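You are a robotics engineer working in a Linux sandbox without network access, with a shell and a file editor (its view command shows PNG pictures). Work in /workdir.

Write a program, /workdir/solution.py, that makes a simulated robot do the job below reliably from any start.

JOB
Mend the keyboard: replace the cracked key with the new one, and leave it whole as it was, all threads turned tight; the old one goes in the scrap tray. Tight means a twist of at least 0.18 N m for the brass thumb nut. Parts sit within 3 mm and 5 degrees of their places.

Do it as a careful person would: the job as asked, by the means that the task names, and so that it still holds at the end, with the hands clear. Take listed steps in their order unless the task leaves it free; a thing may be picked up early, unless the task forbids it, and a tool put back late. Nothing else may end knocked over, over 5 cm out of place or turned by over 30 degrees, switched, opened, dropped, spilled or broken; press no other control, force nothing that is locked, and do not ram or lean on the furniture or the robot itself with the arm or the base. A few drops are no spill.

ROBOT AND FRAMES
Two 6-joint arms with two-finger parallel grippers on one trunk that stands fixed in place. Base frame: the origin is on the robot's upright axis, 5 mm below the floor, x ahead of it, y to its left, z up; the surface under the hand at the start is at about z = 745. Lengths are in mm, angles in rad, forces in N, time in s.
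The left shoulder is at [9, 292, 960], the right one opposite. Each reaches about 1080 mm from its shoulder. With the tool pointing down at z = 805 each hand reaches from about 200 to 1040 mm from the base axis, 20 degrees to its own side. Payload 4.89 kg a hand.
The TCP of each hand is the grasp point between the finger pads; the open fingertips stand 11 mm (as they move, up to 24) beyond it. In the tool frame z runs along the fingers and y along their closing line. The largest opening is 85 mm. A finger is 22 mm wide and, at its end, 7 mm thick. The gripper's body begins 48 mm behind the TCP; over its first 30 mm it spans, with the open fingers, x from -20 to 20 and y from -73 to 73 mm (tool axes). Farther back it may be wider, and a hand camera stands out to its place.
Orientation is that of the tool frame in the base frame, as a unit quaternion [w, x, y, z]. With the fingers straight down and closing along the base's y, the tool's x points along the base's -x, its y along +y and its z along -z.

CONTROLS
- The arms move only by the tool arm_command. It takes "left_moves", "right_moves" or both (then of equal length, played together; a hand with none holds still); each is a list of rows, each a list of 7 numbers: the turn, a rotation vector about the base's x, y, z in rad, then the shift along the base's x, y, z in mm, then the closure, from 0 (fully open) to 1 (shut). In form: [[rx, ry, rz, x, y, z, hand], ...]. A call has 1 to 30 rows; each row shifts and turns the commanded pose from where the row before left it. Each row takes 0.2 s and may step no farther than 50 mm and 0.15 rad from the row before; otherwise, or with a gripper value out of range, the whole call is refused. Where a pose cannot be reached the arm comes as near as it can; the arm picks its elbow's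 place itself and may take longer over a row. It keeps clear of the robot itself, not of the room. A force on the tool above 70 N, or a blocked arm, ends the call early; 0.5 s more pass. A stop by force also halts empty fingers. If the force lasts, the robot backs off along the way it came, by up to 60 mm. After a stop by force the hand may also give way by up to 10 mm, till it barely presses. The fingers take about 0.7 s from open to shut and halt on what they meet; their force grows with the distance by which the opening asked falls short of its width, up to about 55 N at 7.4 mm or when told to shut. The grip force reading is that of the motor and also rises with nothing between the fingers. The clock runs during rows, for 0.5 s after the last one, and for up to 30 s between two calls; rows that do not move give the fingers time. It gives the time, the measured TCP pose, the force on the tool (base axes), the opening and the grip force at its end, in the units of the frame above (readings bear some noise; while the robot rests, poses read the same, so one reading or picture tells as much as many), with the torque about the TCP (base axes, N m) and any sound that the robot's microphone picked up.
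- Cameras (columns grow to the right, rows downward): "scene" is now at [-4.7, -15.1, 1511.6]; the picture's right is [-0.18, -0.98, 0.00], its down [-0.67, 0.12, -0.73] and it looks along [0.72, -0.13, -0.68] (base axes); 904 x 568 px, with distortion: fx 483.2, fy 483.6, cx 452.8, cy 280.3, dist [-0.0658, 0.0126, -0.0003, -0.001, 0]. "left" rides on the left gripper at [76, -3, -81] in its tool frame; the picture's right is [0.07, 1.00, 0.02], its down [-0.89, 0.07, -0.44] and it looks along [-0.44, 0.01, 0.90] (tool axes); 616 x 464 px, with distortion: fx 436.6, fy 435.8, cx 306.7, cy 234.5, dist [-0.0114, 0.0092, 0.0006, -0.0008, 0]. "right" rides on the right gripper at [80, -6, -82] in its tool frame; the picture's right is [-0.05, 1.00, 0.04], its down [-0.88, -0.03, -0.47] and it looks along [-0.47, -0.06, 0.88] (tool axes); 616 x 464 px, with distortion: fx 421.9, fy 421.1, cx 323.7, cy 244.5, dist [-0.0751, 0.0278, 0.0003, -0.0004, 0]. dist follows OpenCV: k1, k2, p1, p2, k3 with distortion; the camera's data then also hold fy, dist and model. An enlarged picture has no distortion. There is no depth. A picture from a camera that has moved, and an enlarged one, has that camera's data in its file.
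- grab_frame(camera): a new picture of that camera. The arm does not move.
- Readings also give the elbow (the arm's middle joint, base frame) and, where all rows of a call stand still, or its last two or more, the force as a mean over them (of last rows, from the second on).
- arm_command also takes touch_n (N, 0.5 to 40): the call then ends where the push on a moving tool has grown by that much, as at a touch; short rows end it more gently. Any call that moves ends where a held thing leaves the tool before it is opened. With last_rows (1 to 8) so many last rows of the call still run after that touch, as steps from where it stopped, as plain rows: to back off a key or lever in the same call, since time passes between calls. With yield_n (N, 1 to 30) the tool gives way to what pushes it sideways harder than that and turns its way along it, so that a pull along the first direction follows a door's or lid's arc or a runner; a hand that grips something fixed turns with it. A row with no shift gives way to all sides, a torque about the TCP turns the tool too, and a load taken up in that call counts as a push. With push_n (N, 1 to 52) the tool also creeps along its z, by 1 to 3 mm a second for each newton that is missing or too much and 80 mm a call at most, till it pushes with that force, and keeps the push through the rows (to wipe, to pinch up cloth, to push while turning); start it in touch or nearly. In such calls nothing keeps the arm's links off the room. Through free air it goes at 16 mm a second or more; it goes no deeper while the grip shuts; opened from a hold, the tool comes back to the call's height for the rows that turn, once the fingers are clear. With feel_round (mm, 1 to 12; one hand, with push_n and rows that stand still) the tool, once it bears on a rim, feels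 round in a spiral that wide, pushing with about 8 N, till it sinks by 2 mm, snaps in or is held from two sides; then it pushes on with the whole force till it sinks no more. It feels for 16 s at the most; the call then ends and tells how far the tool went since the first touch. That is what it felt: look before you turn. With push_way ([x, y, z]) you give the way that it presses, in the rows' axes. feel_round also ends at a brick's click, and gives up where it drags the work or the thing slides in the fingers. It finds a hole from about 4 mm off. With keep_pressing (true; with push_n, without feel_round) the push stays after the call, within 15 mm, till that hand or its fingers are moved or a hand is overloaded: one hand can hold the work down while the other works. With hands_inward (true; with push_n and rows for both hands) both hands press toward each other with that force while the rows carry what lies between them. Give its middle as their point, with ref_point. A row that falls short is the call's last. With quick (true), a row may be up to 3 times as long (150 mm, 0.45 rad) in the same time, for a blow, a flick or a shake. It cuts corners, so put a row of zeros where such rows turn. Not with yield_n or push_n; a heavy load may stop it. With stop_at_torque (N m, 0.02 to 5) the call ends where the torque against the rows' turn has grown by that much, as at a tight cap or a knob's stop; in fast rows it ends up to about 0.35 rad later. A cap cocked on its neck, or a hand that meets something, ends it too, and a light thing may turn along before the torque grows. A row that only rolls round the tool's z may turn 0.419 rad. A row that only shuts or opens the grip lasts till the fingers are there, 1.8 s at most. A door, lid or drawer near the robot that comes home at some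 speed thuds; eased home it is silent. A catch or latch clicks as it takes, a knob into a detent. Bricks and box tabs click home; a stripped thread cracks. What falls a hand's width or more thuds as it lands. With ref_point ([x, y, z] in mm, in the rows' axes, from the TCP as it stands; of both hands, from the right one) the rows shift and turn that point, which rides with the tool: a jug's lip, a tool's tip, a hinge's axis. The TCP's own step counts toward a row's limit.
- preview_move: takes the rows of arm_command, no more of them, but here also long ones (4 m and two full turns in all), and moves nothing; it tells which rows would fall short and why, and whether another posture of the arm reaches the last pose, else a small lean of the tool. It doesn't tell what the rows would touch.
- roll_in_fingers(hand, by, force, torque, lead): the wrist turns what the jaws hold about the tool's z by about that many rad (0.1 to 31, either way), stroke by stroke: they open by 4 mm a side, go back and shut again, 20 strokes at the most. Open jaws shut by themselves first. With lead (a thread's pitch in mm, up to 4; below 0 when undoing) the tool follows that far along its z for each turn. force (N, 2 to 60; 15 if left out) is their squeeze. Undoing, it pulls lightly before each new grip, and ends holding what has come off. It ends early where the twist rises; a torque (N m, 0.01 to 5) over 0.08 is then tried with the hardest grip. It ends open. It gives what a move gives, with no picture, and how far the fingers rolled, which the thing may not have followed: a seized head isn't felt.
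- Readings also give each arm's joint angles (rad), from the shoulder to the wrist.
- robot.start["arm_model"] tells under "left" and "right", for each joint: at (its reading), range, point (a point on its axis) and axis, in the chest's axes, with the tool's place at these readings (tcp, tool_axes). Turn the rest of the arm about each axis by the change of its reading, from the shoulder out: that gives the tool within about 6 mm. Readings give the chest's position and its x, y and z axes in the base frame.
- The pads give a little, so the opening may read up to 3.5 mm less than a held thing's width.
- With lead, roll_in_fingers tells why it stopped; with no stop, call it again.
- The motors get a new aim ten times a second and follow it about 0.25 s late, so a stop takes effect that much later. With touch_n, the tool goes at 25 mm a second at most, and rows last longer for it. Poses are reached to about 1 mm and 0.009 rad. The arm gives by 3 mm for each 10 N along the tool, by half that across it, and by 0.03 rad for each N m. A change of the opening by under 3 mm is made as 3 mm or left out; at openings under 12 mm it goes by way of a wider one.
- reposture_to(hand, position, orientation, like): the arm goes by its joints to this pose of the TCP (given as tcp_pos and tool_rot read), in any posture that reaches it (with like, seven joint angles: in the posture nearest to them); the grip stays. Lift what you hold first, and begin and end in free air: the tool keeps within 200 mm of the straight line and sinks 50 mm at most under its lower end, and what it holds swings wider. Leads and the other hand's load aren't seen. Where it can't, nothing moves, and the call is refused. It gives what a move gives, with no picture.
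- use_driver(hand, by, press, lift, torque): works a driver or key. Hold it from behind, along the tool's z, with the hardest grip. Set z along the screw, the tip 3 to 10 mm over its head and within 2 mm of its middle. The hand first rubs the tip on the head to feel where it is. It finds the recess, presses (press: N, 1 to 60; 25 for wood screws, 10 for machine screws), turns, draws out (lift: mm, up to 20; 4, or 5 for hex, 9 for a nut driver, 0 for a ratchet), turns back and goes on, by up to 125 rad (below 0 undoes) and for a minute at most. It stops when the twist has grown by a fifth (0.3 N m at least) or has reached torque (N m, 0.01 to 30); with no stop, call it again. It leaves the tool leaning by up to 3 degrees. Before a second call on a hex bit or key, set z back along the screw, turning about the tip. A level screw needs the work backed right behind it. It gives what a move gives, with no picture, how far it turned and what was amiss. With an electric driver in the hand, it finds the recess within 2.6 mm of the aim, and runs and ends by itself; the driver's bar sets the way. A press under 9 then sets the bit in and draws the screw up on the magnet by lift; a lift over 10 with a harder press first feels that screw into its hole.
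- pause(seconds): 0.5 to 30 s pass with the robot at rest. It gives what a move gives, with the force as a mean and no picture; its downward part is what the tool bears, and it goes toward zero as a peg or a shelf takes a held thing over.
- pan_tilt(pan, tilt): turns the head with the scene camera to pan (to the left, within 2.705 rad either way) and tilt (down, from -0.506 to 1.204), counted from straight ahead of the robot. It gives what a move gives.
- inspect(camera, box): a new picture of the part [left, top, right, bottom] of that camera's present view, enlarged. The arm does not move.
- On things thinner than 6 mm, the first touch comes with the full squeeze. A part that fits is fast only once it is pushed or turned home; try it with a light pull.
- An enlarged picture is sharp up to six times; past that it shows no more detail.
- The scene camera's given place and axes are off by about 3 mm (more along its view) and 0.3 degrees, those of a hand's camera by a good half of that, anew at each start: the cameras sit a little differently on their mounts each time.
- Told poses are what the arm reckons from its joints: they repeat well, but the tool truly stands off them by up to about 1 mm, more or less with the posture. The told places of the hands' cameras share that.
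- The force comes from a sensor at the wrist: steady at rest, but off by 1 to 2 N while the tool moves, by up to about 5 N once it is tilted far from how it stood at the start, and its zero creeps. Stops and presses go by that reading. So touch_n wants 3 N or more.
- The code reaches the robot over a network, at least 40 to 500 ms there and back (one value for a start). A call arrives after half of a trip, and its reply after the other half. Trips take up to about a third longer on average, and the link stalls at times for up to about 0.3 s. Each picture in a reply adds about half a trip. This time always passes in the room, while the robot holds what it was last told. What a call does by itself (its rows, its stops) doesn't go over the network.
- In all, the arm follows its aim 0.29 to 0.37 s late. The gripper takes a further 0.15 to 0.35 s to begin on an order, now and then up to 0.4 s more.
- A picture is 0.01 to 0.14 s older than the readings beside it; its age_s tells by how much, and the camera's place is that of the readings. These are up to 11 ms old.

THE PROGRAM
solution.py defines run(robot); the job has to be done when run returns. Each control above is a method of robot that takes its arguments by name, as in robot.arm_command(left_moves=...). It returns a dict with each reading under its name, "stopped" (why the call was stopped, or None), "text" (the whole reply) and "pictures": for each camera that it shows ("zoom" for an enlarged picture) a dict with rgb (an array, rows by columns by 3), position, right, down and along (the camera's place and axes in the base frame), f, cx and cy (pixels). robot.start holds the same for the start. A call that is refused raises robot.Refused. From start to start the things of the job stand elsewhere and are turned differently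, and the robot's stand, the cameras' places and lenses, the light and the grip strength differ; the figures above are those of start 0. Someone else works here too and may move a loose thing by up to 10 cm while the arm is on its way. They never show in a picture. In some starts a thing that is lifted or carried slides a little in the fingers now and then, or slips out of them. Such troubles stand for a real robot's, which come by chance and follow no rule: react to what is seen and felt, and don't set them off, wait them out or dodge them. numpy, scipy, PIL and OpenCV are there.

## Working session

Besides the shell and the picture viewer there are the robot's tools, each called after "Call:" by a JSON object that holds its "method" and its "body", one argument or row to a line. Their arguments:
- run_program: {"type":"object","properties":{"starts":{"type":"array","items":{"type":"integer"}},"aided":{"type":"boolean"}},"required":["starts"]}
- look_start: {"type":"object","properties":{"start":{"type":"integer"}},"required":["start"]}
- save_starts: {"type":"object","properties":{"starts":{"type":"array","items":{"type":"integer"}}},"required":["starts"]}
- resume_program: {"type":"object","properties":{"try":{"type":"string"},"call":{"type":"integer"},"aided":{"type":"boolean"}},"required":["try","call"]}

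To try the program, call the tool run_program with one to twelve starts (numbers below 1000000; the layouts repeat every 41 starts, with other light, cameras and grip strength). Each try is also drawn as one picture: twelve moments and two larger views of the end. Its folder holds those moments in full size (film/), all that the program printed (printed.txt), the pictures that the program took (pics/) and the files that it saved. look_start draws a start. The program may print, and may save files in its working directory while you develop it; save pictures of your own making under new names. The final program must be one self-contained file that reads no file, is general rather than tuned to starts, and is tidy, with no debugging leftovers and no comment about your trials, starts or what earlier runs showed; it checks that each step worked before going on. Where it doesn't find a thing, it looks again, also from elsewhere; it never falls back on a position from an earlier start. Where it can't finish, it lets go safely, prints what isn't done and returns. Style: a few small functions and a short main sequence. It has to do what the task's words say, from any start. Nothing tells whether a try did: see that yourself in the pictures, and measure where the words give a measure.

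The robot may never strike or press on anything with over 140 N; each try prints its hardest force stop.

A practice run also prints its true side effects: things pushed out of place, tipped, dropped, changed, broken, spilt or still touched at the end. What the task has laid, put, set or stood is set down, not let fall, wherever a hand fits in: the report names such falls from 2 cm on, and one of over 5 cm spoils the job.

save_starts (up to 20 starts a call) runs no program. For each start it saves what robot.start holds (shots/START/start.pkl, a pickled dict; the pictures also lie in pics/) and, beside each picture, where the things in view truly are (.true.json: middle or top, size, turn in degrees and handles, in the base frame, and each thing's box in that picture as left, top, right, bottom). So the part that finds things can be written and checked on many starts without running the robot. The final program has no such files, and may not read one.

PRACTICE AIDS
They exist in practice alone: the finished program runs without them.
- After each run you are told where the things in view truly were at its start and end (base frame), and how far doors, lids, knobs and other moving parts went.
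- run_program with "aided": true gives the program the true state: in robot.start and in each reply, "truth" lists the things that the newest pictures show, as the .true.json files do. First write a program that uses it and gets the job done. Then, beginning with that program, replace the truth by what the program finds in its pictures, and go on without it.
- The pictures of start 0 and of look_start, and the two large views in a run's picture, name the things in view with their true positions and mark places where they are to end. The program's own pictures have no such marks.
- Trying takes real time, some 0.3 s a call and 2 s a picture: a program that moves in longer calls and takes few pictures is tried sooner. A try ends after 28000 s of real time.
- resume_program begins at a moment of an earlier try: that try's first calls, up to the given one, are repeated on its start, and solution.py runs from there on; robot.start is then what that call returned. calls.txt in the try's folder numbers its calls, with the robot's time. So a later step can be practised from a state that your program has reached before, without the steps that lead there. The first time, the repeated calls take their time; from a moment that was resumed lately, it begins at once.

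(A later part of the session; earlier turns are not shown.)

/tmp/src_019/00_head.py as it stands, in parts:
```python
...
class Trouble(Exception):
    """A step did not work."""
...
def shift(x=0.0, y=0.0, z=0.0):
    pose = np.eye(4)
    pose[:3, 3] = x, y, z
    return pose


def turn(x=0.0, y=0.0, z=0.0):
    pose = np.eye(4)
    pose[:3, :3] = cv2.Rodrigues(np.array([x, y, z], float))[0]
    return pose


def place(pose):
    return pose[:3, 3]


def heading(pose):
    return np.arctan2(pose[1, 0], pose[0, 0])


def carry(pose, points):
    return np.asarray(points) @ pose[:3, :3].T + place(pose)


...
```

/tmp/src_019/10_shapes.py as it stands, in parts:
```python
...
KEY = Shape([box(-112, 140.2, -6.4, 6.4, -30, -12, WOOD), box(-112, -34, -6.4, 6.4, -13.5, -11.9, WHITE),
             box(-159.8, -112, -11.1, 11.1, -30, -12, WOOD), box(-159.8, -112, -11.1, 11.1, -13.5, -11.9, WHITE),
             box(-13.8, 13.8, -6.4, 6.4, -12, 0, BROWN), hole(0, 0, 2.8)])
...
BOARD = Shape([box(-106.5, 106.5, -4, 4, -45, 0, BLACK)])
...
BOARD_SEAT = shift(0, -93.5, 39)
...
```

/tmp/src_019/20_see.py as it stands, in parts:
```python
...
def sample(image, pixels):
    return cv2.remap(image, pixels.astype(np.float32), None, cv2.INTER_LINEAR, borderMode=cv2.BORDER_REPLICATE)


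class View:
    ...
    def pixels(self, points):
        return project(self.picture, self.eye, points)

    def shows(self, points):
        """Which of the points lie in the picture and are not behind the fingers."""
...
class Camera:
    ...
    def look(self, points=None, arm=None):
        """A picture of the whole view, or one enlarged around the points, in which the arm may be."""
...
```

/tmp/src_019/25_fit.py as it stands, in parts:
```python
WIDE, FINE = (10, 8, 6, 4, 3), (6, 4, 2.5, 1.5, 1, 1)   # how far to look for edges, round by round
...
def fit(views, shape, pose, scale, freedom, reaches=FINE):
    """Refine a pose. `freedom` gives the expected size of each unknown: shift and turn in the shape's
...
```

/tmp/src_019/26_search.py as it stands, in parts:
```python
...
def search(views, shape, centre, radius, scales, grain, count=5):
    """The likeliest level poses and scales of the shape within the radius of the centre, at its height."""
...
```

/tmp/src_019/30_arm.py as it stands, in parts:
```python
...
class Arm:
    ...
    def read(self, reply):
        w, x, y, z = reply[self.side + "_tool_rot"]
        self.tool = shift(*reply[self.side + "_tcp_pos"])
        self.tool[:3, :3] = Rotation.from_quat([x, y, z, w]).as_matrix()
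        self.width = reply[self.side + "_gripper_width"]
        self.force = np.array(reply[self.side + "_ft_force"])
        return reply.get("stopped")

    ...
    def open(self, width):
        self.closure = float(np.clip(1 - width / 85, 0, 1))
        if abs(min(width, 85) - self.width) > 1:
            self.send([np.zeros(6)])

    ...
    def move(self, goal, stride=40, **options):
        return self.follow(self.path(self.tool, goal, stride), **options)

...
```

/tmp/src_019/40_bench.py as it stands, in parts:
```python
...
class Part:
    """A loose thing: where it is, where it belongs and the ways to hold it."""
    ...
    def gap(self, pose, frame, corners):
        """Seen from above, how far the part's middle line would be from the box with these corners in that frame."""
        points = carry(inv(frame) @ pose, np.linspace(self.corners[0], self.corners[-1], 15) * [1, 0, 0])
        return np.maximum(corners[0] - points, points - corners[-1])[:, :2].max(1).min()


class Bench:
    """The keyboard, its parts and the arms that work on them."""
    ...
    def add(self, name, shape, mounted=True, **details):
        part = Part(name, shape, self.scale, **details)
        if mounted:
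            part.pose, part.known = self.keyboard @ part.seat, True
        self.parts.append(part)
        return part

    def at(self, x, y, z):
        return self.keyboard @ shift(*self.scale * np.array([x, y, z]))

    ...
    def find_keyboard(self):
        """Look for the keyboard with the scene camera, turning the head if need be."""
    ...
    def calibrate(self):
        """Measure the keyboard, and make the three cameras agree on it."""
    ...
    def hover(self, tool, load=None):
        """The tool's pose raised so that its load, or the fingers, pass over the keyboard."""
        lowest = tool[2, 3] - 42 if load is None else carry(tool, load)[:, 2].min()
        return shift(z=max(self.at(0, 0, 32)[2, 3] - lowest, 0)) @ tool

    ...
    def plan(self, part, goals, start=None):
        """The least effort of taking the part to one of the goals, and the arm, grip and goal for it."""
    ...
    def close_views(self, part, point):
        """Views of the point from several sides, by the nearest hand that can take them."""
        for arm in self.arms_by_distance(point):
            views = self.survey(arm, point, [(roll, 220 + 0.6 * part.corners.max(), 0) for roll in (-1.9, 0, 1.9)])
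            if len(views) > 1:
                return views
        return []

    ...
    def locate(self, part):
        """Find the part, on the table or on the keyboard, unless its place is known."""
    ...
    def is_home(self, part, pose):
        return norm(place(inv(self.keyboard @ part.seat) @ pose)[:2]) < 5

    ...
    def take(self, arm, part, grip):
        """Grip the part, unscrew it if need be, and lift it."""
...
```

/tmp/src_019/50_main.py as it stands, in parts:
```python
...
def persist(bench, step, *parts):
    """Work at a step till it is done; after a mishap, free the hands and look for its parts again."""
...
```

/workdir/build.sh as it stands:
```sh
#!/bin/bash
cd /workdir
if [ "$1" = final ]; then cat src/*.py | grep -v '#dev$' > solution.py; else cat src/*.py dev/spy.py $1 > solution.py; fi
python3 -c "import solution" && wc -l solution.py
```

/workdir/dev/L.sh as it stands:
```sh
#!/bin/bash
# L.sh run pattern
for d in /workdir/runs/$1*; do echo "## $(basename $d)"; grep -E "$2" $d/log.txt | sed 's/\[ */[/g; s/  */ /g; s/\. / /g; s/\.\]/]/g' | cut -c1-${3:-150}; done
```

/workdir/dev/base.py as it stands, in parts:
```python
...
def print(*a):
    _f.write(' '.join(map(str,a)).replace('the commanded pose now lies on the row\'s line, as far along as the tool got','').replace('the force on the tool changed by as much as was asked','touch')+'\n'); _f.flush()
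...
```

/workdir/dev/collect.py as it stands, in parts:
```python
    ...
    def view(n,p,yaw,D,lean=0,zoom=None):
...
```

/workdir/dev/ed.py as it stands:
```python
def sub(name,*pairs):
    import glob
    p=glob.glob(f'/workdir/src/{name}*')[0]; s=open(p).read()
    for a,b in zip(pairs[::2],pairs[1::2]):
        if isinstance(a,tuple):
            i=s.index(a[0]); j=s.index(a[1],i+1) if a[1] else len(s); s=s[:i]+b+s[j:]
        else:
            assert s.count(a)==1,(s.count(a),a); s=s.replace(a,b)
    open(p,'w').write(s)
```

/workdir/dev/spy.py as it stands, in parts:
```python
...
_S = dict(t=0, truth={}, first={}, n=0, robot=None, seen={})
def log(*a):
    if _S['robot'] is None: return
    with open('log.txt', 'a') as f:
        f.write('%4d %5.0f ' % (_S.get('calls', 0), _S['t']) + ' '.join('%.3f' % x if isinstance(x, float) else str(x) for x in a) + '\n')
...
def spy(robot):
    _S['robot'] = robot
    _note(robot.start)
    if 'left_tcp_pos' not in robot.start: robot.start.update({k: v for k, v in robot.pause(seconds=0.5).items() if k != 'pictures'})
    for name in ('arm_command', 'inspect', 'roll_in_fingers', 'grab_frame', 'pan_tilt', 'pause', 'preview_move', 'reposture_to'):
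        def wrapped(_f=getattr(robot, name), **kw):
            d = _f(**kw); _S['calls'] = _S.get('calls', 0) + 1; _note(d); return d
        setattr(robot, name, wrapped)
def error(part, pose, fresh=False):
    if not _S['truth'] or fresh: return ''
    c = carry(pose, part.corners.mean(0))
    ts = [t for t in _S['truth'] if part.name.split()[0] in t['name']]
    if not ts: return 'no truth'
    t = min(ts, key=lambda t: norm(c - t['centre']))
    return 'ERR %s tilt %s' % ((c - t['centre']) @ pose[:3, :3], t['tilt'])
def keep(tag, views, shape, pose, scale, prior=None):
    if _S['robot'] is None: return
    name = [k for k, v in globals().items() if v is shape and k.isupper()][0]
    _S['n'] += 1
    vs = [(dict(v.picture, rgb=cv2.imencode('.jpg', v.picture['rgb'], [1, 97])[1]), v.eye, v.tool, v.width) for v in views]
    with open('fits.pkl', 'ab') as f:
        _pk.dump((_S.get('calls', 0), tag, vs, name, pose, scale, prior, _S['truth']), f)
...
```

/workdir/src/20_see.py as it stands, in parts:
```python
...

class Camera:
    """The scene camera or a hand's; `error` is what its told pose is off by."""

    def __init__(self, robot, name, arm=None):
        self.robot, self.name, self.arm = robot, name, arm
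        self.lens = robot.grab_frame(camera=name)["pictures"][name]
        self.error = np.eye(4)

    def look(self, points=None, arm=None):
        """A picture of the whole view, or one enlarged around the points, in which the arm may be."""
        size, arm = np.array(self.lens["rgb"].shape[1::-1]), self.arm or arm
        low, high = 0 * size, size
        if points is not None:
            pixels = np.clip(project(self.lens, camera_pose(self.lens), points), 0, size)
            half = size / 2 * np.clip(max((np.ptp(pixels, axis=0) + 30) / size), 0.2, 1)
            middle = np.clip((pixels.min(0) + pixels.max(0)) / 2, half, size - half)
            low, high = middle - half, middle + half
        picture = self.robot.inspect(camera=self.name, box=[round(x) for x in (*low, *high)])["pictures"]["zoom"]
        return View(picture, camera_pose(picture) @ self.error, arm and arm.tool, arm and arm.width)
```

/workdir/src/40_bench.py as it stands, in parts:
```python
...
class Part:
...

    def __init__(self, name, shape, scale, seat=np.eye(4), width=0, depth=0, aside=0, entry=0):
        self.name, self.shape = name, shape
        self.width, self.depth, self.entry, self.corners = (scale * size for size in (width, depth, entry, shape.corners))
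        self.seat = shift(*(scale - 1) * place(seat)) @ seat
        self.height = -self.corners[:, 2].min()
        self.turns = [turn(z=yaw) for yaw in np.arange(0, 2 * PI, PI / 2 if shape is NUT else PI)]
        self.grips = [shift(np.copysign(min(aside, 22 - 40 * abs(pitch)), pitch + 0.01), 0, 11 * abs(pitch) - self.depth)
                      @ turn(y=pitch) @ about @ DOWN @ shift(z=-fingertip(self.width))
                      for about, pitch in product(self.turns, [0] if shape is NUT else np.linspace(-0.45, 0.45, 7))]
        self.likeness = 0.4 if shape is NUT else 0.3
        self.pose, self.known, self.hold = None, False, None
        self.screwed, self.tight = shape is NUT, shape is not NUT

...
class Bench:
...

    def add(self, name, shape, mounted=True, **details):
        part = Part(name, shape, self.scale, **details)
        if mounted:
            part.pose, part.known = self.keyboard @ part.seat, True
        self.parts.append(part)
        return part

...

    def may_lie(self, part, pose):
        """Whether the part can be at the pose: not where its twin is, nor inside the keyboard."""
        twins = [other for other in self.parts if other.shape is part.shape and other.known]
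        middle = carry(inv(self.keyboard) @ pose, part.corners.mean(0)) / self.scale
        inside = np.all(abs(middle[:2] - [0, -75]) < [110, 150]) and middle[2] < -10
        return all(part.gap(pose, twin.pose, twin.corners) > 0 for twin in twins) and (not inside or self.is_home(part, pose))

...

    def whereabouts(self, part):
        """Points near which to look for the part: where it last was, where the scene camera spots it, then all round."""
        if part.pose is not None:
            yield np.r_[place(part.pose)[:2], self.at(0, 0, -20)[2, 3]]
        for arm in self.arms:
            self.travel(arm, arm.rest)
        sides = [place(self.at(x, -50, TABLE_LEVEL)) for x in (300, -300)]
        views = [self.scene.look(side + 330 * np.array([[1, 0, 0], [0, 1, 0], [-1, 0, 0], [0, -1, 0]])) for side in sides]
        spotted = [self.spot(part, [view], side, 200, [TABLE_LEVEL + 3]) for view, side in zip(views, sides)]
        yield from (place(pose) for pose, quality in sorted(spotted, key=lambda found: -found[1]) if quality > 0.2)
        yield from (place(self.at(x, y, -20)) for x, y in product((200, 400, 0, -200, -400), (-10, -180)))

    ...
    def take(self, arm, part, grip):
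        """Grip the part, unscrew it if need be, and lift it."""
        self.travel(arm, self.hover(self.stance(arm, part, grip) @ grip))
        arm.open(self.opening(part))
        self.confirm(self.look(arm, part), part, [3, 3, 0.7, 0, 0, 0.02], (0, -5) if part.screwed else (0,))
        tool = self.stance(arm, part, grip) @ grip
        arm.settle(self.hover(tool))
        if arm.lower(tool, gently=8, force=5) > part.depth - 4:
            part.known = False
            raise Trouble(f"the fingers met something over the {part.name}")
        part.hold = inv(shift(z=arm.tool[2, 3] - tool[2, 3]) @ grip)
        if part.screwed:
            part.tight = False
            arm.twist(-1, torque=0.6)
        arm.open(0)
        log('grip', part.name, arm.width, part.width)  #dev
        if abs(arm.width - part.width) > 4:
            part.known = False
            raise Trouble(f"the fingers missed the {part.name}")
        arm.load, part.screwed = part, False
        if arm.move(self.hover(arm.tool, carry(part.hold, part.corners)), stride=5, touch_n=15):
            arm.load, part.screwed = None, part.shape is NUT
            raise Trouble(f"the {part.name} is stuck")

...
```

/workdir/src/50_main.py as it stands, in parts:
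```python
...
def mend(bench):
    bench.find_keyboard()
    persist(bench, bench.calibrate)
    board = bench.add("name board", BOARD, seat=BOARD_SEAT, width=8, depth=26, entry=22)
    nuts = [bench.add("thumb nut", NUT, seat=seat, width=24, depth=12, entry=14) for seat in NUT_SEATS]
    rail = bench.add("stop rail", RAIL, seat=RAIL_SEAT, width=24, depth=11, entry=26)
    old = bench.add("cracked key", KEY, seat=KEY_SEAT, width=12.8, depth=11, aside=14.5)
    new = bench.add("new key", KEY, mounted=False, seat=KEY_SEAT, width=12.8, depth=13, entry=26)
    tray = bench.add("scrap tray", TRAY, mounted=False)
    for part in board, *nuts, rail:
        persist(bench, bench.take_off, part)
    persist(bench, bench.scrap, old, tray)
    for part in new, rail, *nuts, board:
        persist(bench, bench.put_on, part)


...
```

```bash
cd /workdir && python3 - <<'E'
exec(open('/workdir/dev/ed.py').read())
sub('20','''class Camera:''','''def has_ivory(views, pose, scale):
    """Whether the front of the key at the pose is white against its wooden tail; the cracked key's isn't."""
    def blueness(x0, x1):
        points = carry(pose, scale * np.linspace([x0, 0, -12], [x1, 0, -12], 20))
        colours = np.vstack([sample(view.image, view.pixels(points)[None])[0, view.shows(points)] for view in views])
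        return np.median(colours[:, 2] - colours[:, 0]) if len(colours) else np.nan

    return blueness(-155, -40) - blueness(20, 135) > 0.18


class Camera:''')
sub('40',
('    def may_lie','    def whereabouts'),
'''    def may_be(self, part, views, pose):
        """Whether what is at the pose can be the part: not its twin, and not inside the keyboard."""
        twins = [other for other in self.parts if other.shape is part.shape and other.known]
        middle = carry(inv(self.keyboard) @ pose, part.corners.mean(0)) / self.scale
        inside = np.all(abs(middle[:2] - [0, -75]) < [110, 150]) and middle[2] < (-22 if self.is_home(part, pose) else -10)
        return (not inside and all(part.gap(pose, twin.pose, twin.corners) > 0 for twin in twins)
                and (part.shape is not KEY or has_ivory(views, pose, self.scale) == part.spare))

    def spot(self, part, views, point, radius, floors):
        """The pose that fits the views best, within the radius of the point and on one of the floors, and its quality."""
        guesses = [] if part.pose is None else [self.keyboard @ part.seat]
        for floor in floors:
            centre = [*point[:2], self.at(0, 0, floor)[2, 3] + part.height]
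            poses = [pose for pose, _ in search(views, part.shape, centre, radius, [self.scale], 2.5, 40)]
            guesses += [pose for pose in poses if self.may_be(part, views, pose)][:4]
            guesses += [] if part.pose is None else [shift(*centre) @ turn(z=heading(part.pose))]
        freedom = [5, 5, 7, 0.1, 0.1, 0.05] if len(views) > 1 else [5, 5, 2, 0, 0, 0.05]
        fits = [fit(views, part.shape, guess, self.scale, freedom, WIDE + FINE[2:]) for guess in guesses]
        pose, _, quality = max((found for found in fits if self.may_be(part, views, found[0])),
                               key=lambda found: found[2], default=(np.eye(4), 1, 0))
        log('spotted', part.name, len(views), place(inv(self.keyboard) @ pose), heading(inv(self.keyboard) @ pose), quality, error(part, pose))  #dev
        keep('spot', views, part.shape, pose, self.scale, point)  #dev
        return pose, quality

''',
'''    def add(self, name, shape, mounted=True, **details):
        part = Part(name, shape, self.scale, **details)
        if mounted:
''','''    def add(self, name, shape, **details):
        part = Part(name, shape, self.scale, **details)
        if not part.spare:
''',
'''aside=0, entry=0):
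        self.name, self.shape = name, shape
''','''aside=0, entry=0, spare=False):
        self.name, self.shape, self.spare = name, shape, spare
''',
'''        arm.load, part.screwed = part, False
''','''        if part.screwed:
            arm.move(shift(z=3) @ arm.tool, stride=0.4)
        arm.load, part.screwed = part, False
''')
sub('50','KEY, mounted=False,','KEY, spare=True,','TRAY, mounted=False','TRAY, spare=True')
E
cat > /tmp/e.py <<'E'

def run(robot):
    spy(robot); b=Bench(robot); b.find_keyboard(); b.calibrate()
    p=b.add("name board", BOARD, seat=BOARD_SEAT, width=8, depth=26, entry=22)
    def drop(h):
        _,(arm,grip,_)=b.plan(p,[p.pose]); b.take(arm,p,grip); z0=(p.pose@grip)[2,3]
        arm.move(shift(z=z0+h-arm.tool[2,3])@arm.tool,stride=5,touch_n=5); arm.load=None; arm.open(p.width+4); arm.move(b.hover(arm.tool))
        arm.open(85); b.look(arm,p); t=[t for t in _S['truth'] if 'name' in t['name']]
        log('DROP',h,[(np.subtract(x['centre'],carry(p.pose,p.corners.mean(0)))@p.pose[:3,:3],x['tilt']) for x in t])
        if t and t[0]['tilt']>30:
            keep('lie',b.close_views(p,np.r_[place(p.pose)[:2], b.at(0, 0, -20)[2, 3]]),BOARD,p.pose,b.scale); raise Trouble('fell')
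        p.known=False; b.locate(p)
    try:
        if b.keyboard[1,3]>0:
            for h in 24,30,38,38,50: drop(h)
        persist(b,b.take_off,p)
        for h in 20,35,50,65,80,50: drop(h)
    except Trouble as t: print(t)
E
./build.sh /tmp/e.py
```

```text
1014 solution.py
```

Call:
{"method": "run_program", "body": {
  "starts": [11,3,13],
  "aided": true
}}

```text
start 11: the program ran to its end; ended at 310 s after 139 calls; force stops 0; side effects: none; picture: runs/021_start11/film.png
truly, at the start (base frame, mm): c piano key middle [544.0, 230.0, 779.0], turned -95.0 degrees; c sharp piano key middle [568.0, 218.0, 779.0], turned -95.0 degrees; new key middle [492.0, -41.0, 757.0], turned -97.0 degrees; d sharp piano key middle [566.0, 190.0, 779.0], turned -95.0 degrees; e piano key middle [539.0, 183.0, 779.0], turned -95.0 degrees; f piano key middle [537.0, 160.0, 779.0], turned -95.0 degrees; f sharp piano key middle [562.0, 149.0, 779.0], turned -95.0 degrees; g piano key middle [535.0, 136.0, 779.0], turned -95.0 degrees; g sharp piano key middle [559.0, 122.0, 779.0], turned -95.0 degrees; a piano key middle [533.0, 113.0, 779.0], turned -95.0 degrees; a sharp piano key middle [557.0, 96.0, 779.0], turned -95.0 degrees; b piano key middle [530.0, 90.0, 779.0], turned -95.0 degrees; key stop rail middle [612.0, 153.0, 794.0], turned -95.0 degrees; name board middle [519.0, 161.0, 810.0], turned -95.0 degrees; brass thumb nut middle [622.0, 252.0, 807.0], turned -95.0 degrees; brass thumb nut middle [603.0, 53.0, 807.0], turned -95.0 degrees
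truly, at the end (base frame, mm): c piano key middle [544.0, 230.0, 779.0], turned -95.0 degrees; c sharp piano key middle [568.0, 218.0, 779.0], turned -95.0 degrees; new key middle [492.0, -41.0, 757.0], turned -97.0 degrees; d sharp piano key middle [566.0, 190.0, 779.0], turned -95.0 degrees; e piano key middle [539.0, 183.0, 779.0], turned -95.0 degrees; f piano key middle [537.0, 160.0, 779.0], turned -95.0 degrees; f sharp piano key middle [562.0, 149.0, 779.0], turned -95.0 degrees; g piano key middle [535.0, 136.0, 779.0], turned -95.0 degrees; g sharp piano key middle [559.0, 122.0, 779.0], turned -95.0 degrees; a piano key middle [533.0, 113.0, 779.0], turned -95.0 degrees; a sharp piano key middle [557.0, 96.0, 779.0], turned -95.0 degrees; b piano key middle [530.0, 90.0, 779.0], turned -95.0 degrees; key stop rail middle [612.0, 153.0, 794.0], turned -95.0 degrees; name board middle [575.0, 161.0, 796.0], turned -94.0 degrees; brass thumb nut middle [622.0, 252.0, 807.0], turned -95.0 degrees; brass thumb nut middle [603.0, 53.0, 807.0], turned -95.0 degrees
fell

start 3: the program ran to its end; ended at 278 s after 109 calls; force stops 0; side effects: none; picture: runs/021_start3/film.png
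truly, at the start (base frame, mm): c piano key middle [795.0, -196.0, 790.0], turned 97.0 degrees; c sharp piano key middle [767.0, -189.0, 790.0], turned 97.0 degrees; new key middle [720.0, 69.0, 766.0], turned 109.0 degrees; d sharp piano key middle [763.0, -159.0, 790.0], turned 97.0 degrees; e piano key middle [790.0, -145.0, 790.0], turned 97.0 degrees; f piano key middle [787.0, -120.0, 790.0], turned 97.0 degrees; f sharp piano key middle [758.0, -114.0, 790.0], turned 97.0 degrees; g piano key middle [784.0, -95.0, 790.0], turned 97.0 degrees; g sharp piano key middle [755.0, -86.0, 790.0], turned 97.0 degrees; a piano key middle [781.0, -70.0, 790.0], turned 97.0 degrees; a sharp piano key middle [751.0, -57.0, 790.0], turned 97.0 degrees; b piano key middle [778.0, -45.0, 790.0], turned 97.0 degrees; key stop rail middle [705.0, -129.0, 806.0], turned 97.0 degrees; name board middle [806.0, -118.0, 824.0], turned 97.0 degrees; brass thumb nut middle [718.0, -237.0, 820.0], turned 97.0 degrees; brass thumb nut middle [693.0, -22.0, 820.0], turned 97.0 degrees
truly, at the end (base frame, mm): c piano key middle [795.0, -196.0, 790.0], turned 97.0 degrees; c sharp piano key middle [767.0, -189.0, 790.0], turned 97.0 degrees; new key middle [720.0, 69.0, 766.0], turned 109.0 degrees; d sharp piano key middle [763.0, -159.0, 790.0], turned 97.0 degrees; e piano key middle [790.0, -145.0, 790.0], turned 97.0 degrees; f piano key middle [787.0, -120.0, 790.0], turned 97.0 degrees; f sharp piano key middle [758.0, -114.0, 790.0], turned 97.0 degrees; g piano key middle [784.0, -95.0, 790.0], turned 97.0 degrees; g sharp piano key middle [755.0, -86.0, 790.0], turned 97.0 degrees; a piano key middle [781.0, -70.0, 790.0], turned 97.0 degrees; a sharp piano key middle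 [751.0, -57.0, 790.0], turned 97.0 degrees; b piano key middle [778.0, -45.0, 790.0], turned 97.0 degrees; key stop rail middle [705.0, -129.0, 806.0], turned 97.0 degrees; name board middle [734.0, -504.0, 746.0], turned 96.0 degrees; brass thumb nut middle [718.0, -237.0, 820.0], turned 97.0 degrees; brass thumb nut middle [693.0, -22.0, 820.0], turned 97.0 degrees
fell

start 13: the program ran to its end; ended at 569 s after 271 calls; force stops 0; side effects: none; picture: runs/021_start13/film.png
truly, at the start (base frame, mm): c piano key middle [610.0, 246.0, 780.0], turned -79.0 degrees; c sharp piano key middle [637.0, 242.0, 780.0], turned -79.0 degrees; new key middle [645.0, -17.0, 762.0], turned 107.0 degrees; d sharp piano key middle [642.0, 215.0, 780.0], turned -79.0 degrees; e piano key middle [619.0, 201.0, 780.0], turned -79.0 degrees; f piano key middle [624.0, 178.0, 780.0], turned -79.0 degrees; f sharp piano key middle [650.0, 175.0, 780.0], turned -79.0 degrees; g piano key middle [628.0, 155.0, 780.0], turned -79.0 degrees; g sharp piano key middle [655.0, 149.0, 780.0], turned -79.0 degrees; a piano key middle [633.0, 132.0, 780.0], turned -79.0 degrees; a sharp piano key middle [660.0, 122.0, 780.0], turned -79.0 degrees; b piano key middle [637.0, 109.0, 780.0], turned -79.0 degrees; key stop rail middle [697.0, 192.0, 794.0], turned -79.0 degrees; name board middle [606.0, 174.0, 811.0], turned -79.0 degrees; brass thumb nut middle [678.0, 289.0, 807.0], turned -79.0 degrees; brass thumb nut middle [716.0, 95.0, 807.0], turned -79.0 degrees
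truly, at the end (base frame, mm): c piano key middle [610.0, 246.0, 780.0], turned -79.0 degrees; c sharp piano key middle [637.0, 242.0, 780.0], turned -79.0 degrees; new key middle [645.0, -17.0, 762.0], turned 107.0 degrees; d sharp piano key middle [642.0, 215.0, 780.0], turned -79.0 degrees; e piano key middle [619.0, 201.0, 780.0], turned -79.0 degrees; f piano key middle [624.0, 178.0, 780.0], turned -79.0 degrees; f sharp piano key middle [650.0, 175.0, 780.0], turned -79.0 degrees; g piano key middle [628.0, 155.0, 780.0], turned -79.0 degrees; g sharp piano key middle [655.0, 149.0, 780.0], turned -79.0 degrees; a piano key middle [633.0, 132.0, 780.0], turned -79.0 degrees; a sharp piano key middle [660.0, 122.0, 780.0], turned -79.0 degrees; b piano key middle [637.0, 109.0, 780.0], turned -79.0 degrees; key stop rail middle [697.0, 192.0, 794.0], turned -79.0 degrees; name board middle [463.0, 498.0, 757.0], turned -78.0 degrees; brass thumb nut middle [678.0, 289.0, 807.0], turned -79.0 degrees; brass thumb nut middle [716.0, 95.0, 807.0], turned -79.0 degrees
```

```bash
cd /workdir && dev/L.sh 021 'DROP|spotted|TROUBLE'
```

```text
## 021_start11
 49 121 DROP 24 [(array([0.7, 0.1, 0.3]), 0)]
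 55 133 spotted name board 3 [-0.5 -93.3 38.2] 0.001 0.548 ERR [-1 -2.3 -0.3] tilt 0
 69 164 DROP 30 [(array([-0.9, 2.4, 0.9]), 0)]
 75 176 spotted name board 3 [-1 -93.2 37.9] -0.001 0.536 ERR [-0.5 -2.2 -0.6] tilt 0
 91 209 DROP 38 [(array([-0.2, 2.2, 0.9]), 0)]
 97 222 spotted name board 3 [-0.4 -92.8 37.6] -0.002 0.545 ERR [0.1 -1.9 -0.8] tilt 0
 113 254 DROP 38 [(array([-1.7, -0.1, 13.7]), 7)]
 119 266 spotted name board 3 [2.1 -93.3 49.3] 0.019 0.596 ERR [1.1 -0.2 -1.8] tilt 7
 133 297 DROP 50 [(array([0.5, 58.3, -22.4]), 81)]
## 021_start13
 51 113 DROP 24 [(array([-2.6, 0.1, 0.3]), 0)]
 57 124 spotted name board 3 [-1 -92.2 37.5] 0.001 0.563 ERR [1.1 0.8 -0.5] tilt 0
 71 152 DROP 30 [(array([-1.4, -0.7, 9.6]), 5)]
 77 163 spotted name board 3 [1.3 -91.8 47 ] 0.000 0.599 ERR [1.2 0.2 0.2] tilt 5
 91 190 DROP 38 [(array([0.8, -0.2, -8.3]), 0)]
 97 200 spotted name board 3 [-1.2 -92.4 38 ] 0.001 0.541 ERR [-0.1 -1.4 -0 ] tilt 0
 113 230 DROP 38 [(array([1 , 1 , 0.5]), 0)]
 119 241 spotted name board 3 [1.5 -92.4 37.6] 0.002 0.517 ERR [0.5 1 -0.3] tilt 0
 133 268 DROP 50 [(array([-1.5, -1.1, 0.7]), 0)]
 139 280 spotted name board 3 [1.3 -92.2 37.3] 0.001 0.540 ERR [1.3 1 -0.6] tilt 0
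 164 343 DROP 20 [(array([2 , -0.9, 0.4]), 0)]
 170 357 spotted name board 3 [-344.6 -174 -15.7] -0.001 0.792 ERR [-0.2 0.9 0.3] tilt 0
 184 385 DROP 35 [(array([0.1, -0.1, -0.3]), 0)]
 190 400 spotted name board 3 [-345.5 -174.5 -15.8] -3.133 0.764 ERR [0.1 -0.5 0.3] tilt 0
 204 427 DROP 50 [(array([1.5, -0.5, 0.3]), 0)]
 210 442 spotted name board 3 [-345.3 -173.6 -16 ] 0.008 0.778 ERR [0.1 1.3 0 ] tilt 0
 224 469 DROP 65 [(array([0.9, 1 , 0.4]), 0)]
 230 484 spotted name board 3 [-346.4 -171.3 -14.4] 0.029 0.593 ERR [-0.7 1.3 1.6] tilt 0
 245 512 DROP 80 [(array([0.7, -0.7, -0.4]), 0)]
 251 526 spotted name board 3 [-346.2 -171.8 -16.1] 0.045 0.785 ERR [-0.2 0.7 -0.1] tilt 0
 265 554 DROP 50 [(array([2 , 1.5, -0.1]), 0)]
 271 569 spotted name board 3 [-345.8 -169.3 -15.9] 0.024 0.762 ERR [-0.2 1.6 0.1] tilt 0
## 021_start3
 64 168 DROP 20 [(array([1.4, 0.8, -1.8]), 0)]
 70 181 spotted name board 3 [-375.6 -8.3 -17.1] 0.001 0.667 ERR [-0.8 -0.5 -0.2] tilt 0
 83 216 DROP 35 [(array([0.3, 1.7, -1.6]), 0)]
 89 229 spotted name board 3 [-375.9 -7.5 -16.6] 0.007 0.704 ERR [-0.5 -0.7 0.2] tilt 0
 103 264 DROP 50 [(array([2.8, 23.6, -19.9]), 90)]
```

```bash
cd /workdir && cat build.sh && wc -l src/* && cat src/00_head.py src/10_shapes.py src/20_see.py
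```

```text
#!/bin/bash
cd /workdir
if [ "$1" = final ]; then cat src/*.py | grep -v '#dev$' > solution.py; else cat src/*.py dev/spy.py $1 > solution.py; fi
python3 -c "import solution" && wc -l solution.py
   66 src/00_head.py
  106 src/10_shapes.py
   68 src/20_see.py
   86 src/25_fit.py
   38 src/26_search.py
  126 src/30_arm.py
  419 src/40_bench.py
   45 src/50_main.py
  954 total
"""Replace the cracked D key of the one-octave keyboard.

The name board, the thumb nuts and the stop rail come off and wait on the table, the
cracked key goes to the scrap tray, the new key onto its pins, and all goes back on.
Things are found by matching the edges of simple solid models to the pictures.
Poses are 4 x 4 matrices in the base frame; lengths are in mm, angles in rad.
"""
from functools import cache
from itertools import product

import cv2
import numpy as np
from numpy.linalg import inv, norm
from scipy.ndimage import maximum_filter1d
from scipy.spatial.transform import Rotation

PI = np.pi
UP = np.array([0.0, 0.0, 1.0])


class Trouble(Exception):
    """A step did not work."""


# ---------------------------------------------------------------- poses

def shift(x=0.0, y=0.0, z=0.0):
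    pose = np.eye(4)
    pose[:3, 3] = x, y, z
    return pose


def turn(x=0.0, y=0.0, z=0.0):
    pose = np.eye(4)
    pose[:3, :3] = cv2.Rodrigues(np.array([x, y, z], float))[0]
    return pose


def place(pose):
    return pose[:3, 3]


def heading(pose):
    return np.arctan2(pose[1, 0], pose[0, 0])


def carry(pose, points):
    return np.asarray(points) @ pose[:3, :3].T + place(pose)


def step_between(a, b):
    """The turn and the shift, in base axes, that lead from pose a to pose b."""
    return np.r_[Rotation.from_matrix(b[:3, :3] @ a[:3, :3].T).as_rotvec(), place(b) - place(a)]


def unit(vectors):
    return vectors / (norm(vectors, axis=-1, keepdims=True) + 1e-12)


def wrap(angle):
    return (angle + PI) % (2 * PI) - PI


DOWN = turn(y=PI)


# ---------------------------------------------------------------- shapes

BLACK, CASE, BROWN, GREY, WOOD, WHITE = -2.0, -1.5, -0.2, 0.0, 0.4, 1.5   # rough lightness


def box(x0, x1, y0, y1, z0, z1, tone):
    return np.array([[x0, y0], [x1, y0], [x1, y1], [x0, y1]], float), z0, z1, tone


def bar(x, half, y0, y1, z0, z1, tone):
    return box(x - half, x + half, y0, y1, z0, z1, tone)


def disc(x, y, radius, z0, z1, tone):
    angles = np.arange(20) * PI / 10
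    return np.c_[x + radius * np.cos(angles), y + radius * np.sin(angles)], z0, z1, tone


def hole(x, y, radius, z=0):
    return disc(x, y, radius, z - 0.5, z + 0.02, BLACK)


class Shape:
    """A union of upright convex prisms (outline, foot, top, tone), with points along their level edges."""

    def __init__(self, prisms, spacing=4):
        self.prisms, self.solids, rows = prisms, [], []
        for outline, z0, z1, tone in prisms:
            sides = np.roll(outline, -1, axis=0) - outline
            normals = unit(np.c_[sides[:, 1], -sides[:, 0], 0 * sides[:, 0]])
            offsets = np.r_[(normals[:, :2] * outline).sum(1), z1, -z0]
            self.solids.append((np.vstack([normals, UP, -UP]), offsets, tone))
            for (corner, side), z in product(zip(outline, sides), (z0, z1)):
                count = 1 if len(outline) > 4 else int(np.ceil(8 * np.sqrt(norm(side)) / spacing))
                rows += [[*(corner + side * (k + 1) / (count + 1)), z, *unit(side), 0] for k in range(count)]
        self.points, self.tangents = np.hsplit(np.array(rows), 2)
        self.corners = np.array(list(product(*zip(self.points.min(0), self.points.max(0)))))

    def cast(self, eye, points, up=UP):
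        """For rays from the eye through the points: the first hit (1 at the point) and its lightness."""
        rays = points - eye
        depth, light = np.full(len(rays), np.inf), np.full(len(rays), np.nan)
        for normals, offsets, tone in self.solids:
            slope = normals @ rays.T + 1e-9
            crossing = (offsets - normals @ eye)[:, None] / slope
            entries = np.where(slope < 0, crossing, 0)
            entry = entries.max(0)
            hit = (entry < np.where(slope > 0, crossing, np.inf).min(0)) & (entry < depth)
            depth[hit] = entry[hit]
            light[hit] = tone + 0.3 * ((normals @ up)[entries.argmax(0)[hit]] - 1)
        return depth, light

    def touches(self, points, margin):
        return any(np.all(points @ normals.T < offsets + margin, axis=1).any() for normals, offsets, _ in self.solids)


def moved(shape, pose):
    return [(carry(pose, np.c_[outline, 0 * outline[:, 0]])[:, :2], z0 + pose[2, 3], z1 + pose[2, 3], tone)
            for outline, z0, z1, tone in shape.prisms]


def fingertip(width):
    """How far the fingertips stand beyond the TCP at this opening."""
    return np.sqrt(57 ** 2 - (width / 2 - 5) ** 2) - 32.6


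@cache
def fingers(width):
    tip, half = fingertip(width), width / 2
    links = [(12, half - 0.5, half + 8, 0, 40), (14, half, half + 20, 33, 46), (20, half - 2, half + 33, 45, 68),
             (20, 0, half / 2 + 48, 68, 90), (38, 0, 68, 90, 130)]
    return Shape([box(-x, x, *sorted([side * y0, side * y1]), tip - back, tip - front, BLACK)
                  for (x, y0, y1, front, back), side in product(links, (-1, 1))], spacing=12)


# Parts at their nominal size: x runs along the part, the origin is on its top.
KEY = Shape([box(-112, 140.2, -6.4, 6.4, -30, -12, WOOD), box(-112, -34, -6.4, 6.4, -13.5, -11.9, WHITE),
             box(-159.8, -112, -11.1, 11.1, -30, -12, WOOD), box(-159.8, -112, -11.1, 11.1, -13.5, -11.9, WHITE),
             box(-13.8, 13.8, -6.4, 6.4, -12, 0, BROWN), hole(0, 0, 2.8)])
RAIL = Shape([box(-112.5, 112.5, -12, 12, -12, 0, BROWN), hole(-99.6, 0, 3.7), hole(99.6, 0, 3.7)])
BOARD = Shape([box(-106.5, 106.5, -4, 4, -45, 0, BLACK)])
NUT = Shape([disc(0, 0, 12.1, -14, 0, BROWN), hole(0, 0, 3.3)])
TRAY = Shape([box(-168, 168, -43, 43, -25, 0, GREY)])

# The keyboard's frame: x from C to B, y to the back, the origin in the middle of the stop rail.
KEY_SEAT = shift(-46.9, -65.7, 0) @ turn(z=PI / 2)
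RAIL_SEAT = shift(0, 0, 6)
BOARD_SEAT = shift(0, -93.5, 39)
NUT_SEATS = shift(-99.6, 0, 20), shift(99.6, 0, 20)
TABLE_LEVEL = -59.8
NATURALS = -75.05, -46.9, -18.85, -5.15, 21.6, 48.35, 75.05
SHARPS = -60.8, -32.7, 8.35, 35.05, 61.7
CHEEKS = Shape([bar(x, 15, -230, 81.3, -50, -6, CASE) for x in (-98.25, 98.25)]
               + [bar(x, 13.4, -105, -81.5, -6, 15, CASE) for x in (-99.1, 99.1)])
BODY = Shape(CHEEKS.prisms
             + [disc(x, 0, 3, -6, 19.5, GREY) for x in (-99.6, 99.6)]
             + [bar(23.45 * k, 11.1, -225.5, -177.5, -30, -12, WHITE) for k in range(-3, 4)]
             + [bar(x, 6.3, -177.5, -99.5, -30, -12, WHITE) for x in NATURALS]
             + [bar(0, 83, -225, 74, -50, -15, CASE), bar(0, 81.4, -99.5, 74.5, -30, -12, WOOD)]
             + [bar(x, 4.7, -174, -101.8, -15, 0, BLACK) for x in SHARPS]
             + [bar(x, 6.3, -79.5, -51.9, -12, 0, BROWN) for x in NATURALS]
             + [hole(x, -65.7, 2.8) for x in NATURALS], spacing=6)
KEYBOARD = Shape(BODY.prisms + moved(RAIL, RAIL_SEAT) + moved(BOARD, BOARD_SEAT)
                 + [moved(NUT, seat)[0] for seat in NUT_SEATS], spacing=6)


# ---------------------------------------------------------------- seeing

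def camera_pose(picture):
    pose = shift(*picture["position"])
    pose[:3, :3] = np.transpose([picture["right"], picture["down"], picture["along"]])
    return pose


def project(picture, eye, points):
    local = carry(inv(eye), points)
    return local[..., :2] / np.maximum(local[..., 2:], 1) * picture["f"] + [picture["cx"], picture["cy"]]


def sample(image, pixels):
    return cv2.remap(image, pixels.astype(np.float32), None, cv2.INTER_LINEAR, borderMode=cv2.BORDER_REPLICATE)


class View:
    """An undistorted picture in log colour, with the poses of its camera and of the hand that bore it."""

    def __init__(self, picture, eye, tool=None, width=0):
        self.picture, self.eye, self.tool, self.width = picture, eye, tool, width
        self.image = np.log(cv2.GaussianBlur(picture["rgb"].astype(np.float32), (0, 0), 0.8) + 30)

    def pixels(self, points):
        return project(self.picture, self.eye, points)

    def shows(self, points):
        """Which of the points lie in the picture and are not behind the fingers."""
        pixels = self.pixels(points)
        seen = np.all((pixels > 3) & (pixels < np.array(self.image.shape[1::-1]) - 4), axis=1)
        if self.tool is not None:
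            back = inv(self.tool)
            seen &= fingers(round(self.width)).cast(place(back @ self.eye), carry(back, points))[0] > 1
        return seen


def has_ivory(views, pose, scale):
    """Whether the front of the key at the pose is white against its wooden tail; the cracked key's isn't."""
    def blueness(x0, x1):
        points = carry(pose, scale * np.linspace([x0, 0, -12], [x1, 0, -12], 20))
        colours = np.vstack([sample(view.image, view.pixels(points)[None])[0, view.shows(points)] for view in views])
        return np.median(colours[:, 2] - colours[:, 0]) if len(colours) else np.nan

    return blueness(-155, -40) - blueness(20, 135) > 0.18


class Camera:
    """The scene camera or a hand's; `error` is what its told pose is off by."""

    def __init__(self, robot, name, arm=None):
        self.robot, self.name, self.arm = robot, name, arm
        self.lens = robot.grab_frame(camera=name)["pictures"][name]
        self.error = np.eye(4)

    def look(self, points=None, arm=None):
        """A picture of the whole view, or one enlarged around the points, in which the arm may be."""
        size, arm = np.array(self.lens["rgb"].shape[1::-1]), self.arm or arm
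        low, high = 0 * size, size
        if points is not None:
            pixels = np.clip(project(self.lens, camera_pose(self.lens), points), 0, size)
            half = size / 2 * np.clip(max((np.ptp(pixels, axis=0) + 30) / size), 0.2, 1)
            middle = np.clip((pixels.min(0) + pixels.max(0)) / 2, half, size - half)
            low, high = middle - half, middle + half
        picture = self.robot.inspect(camera=self.name, box=[round(x) for x in (*low, *high)])["pictures"]["zoom"]
        return View(picture, camera_pose(picture) @ self.error, arm and arm.tool, arm and arm.width)
```

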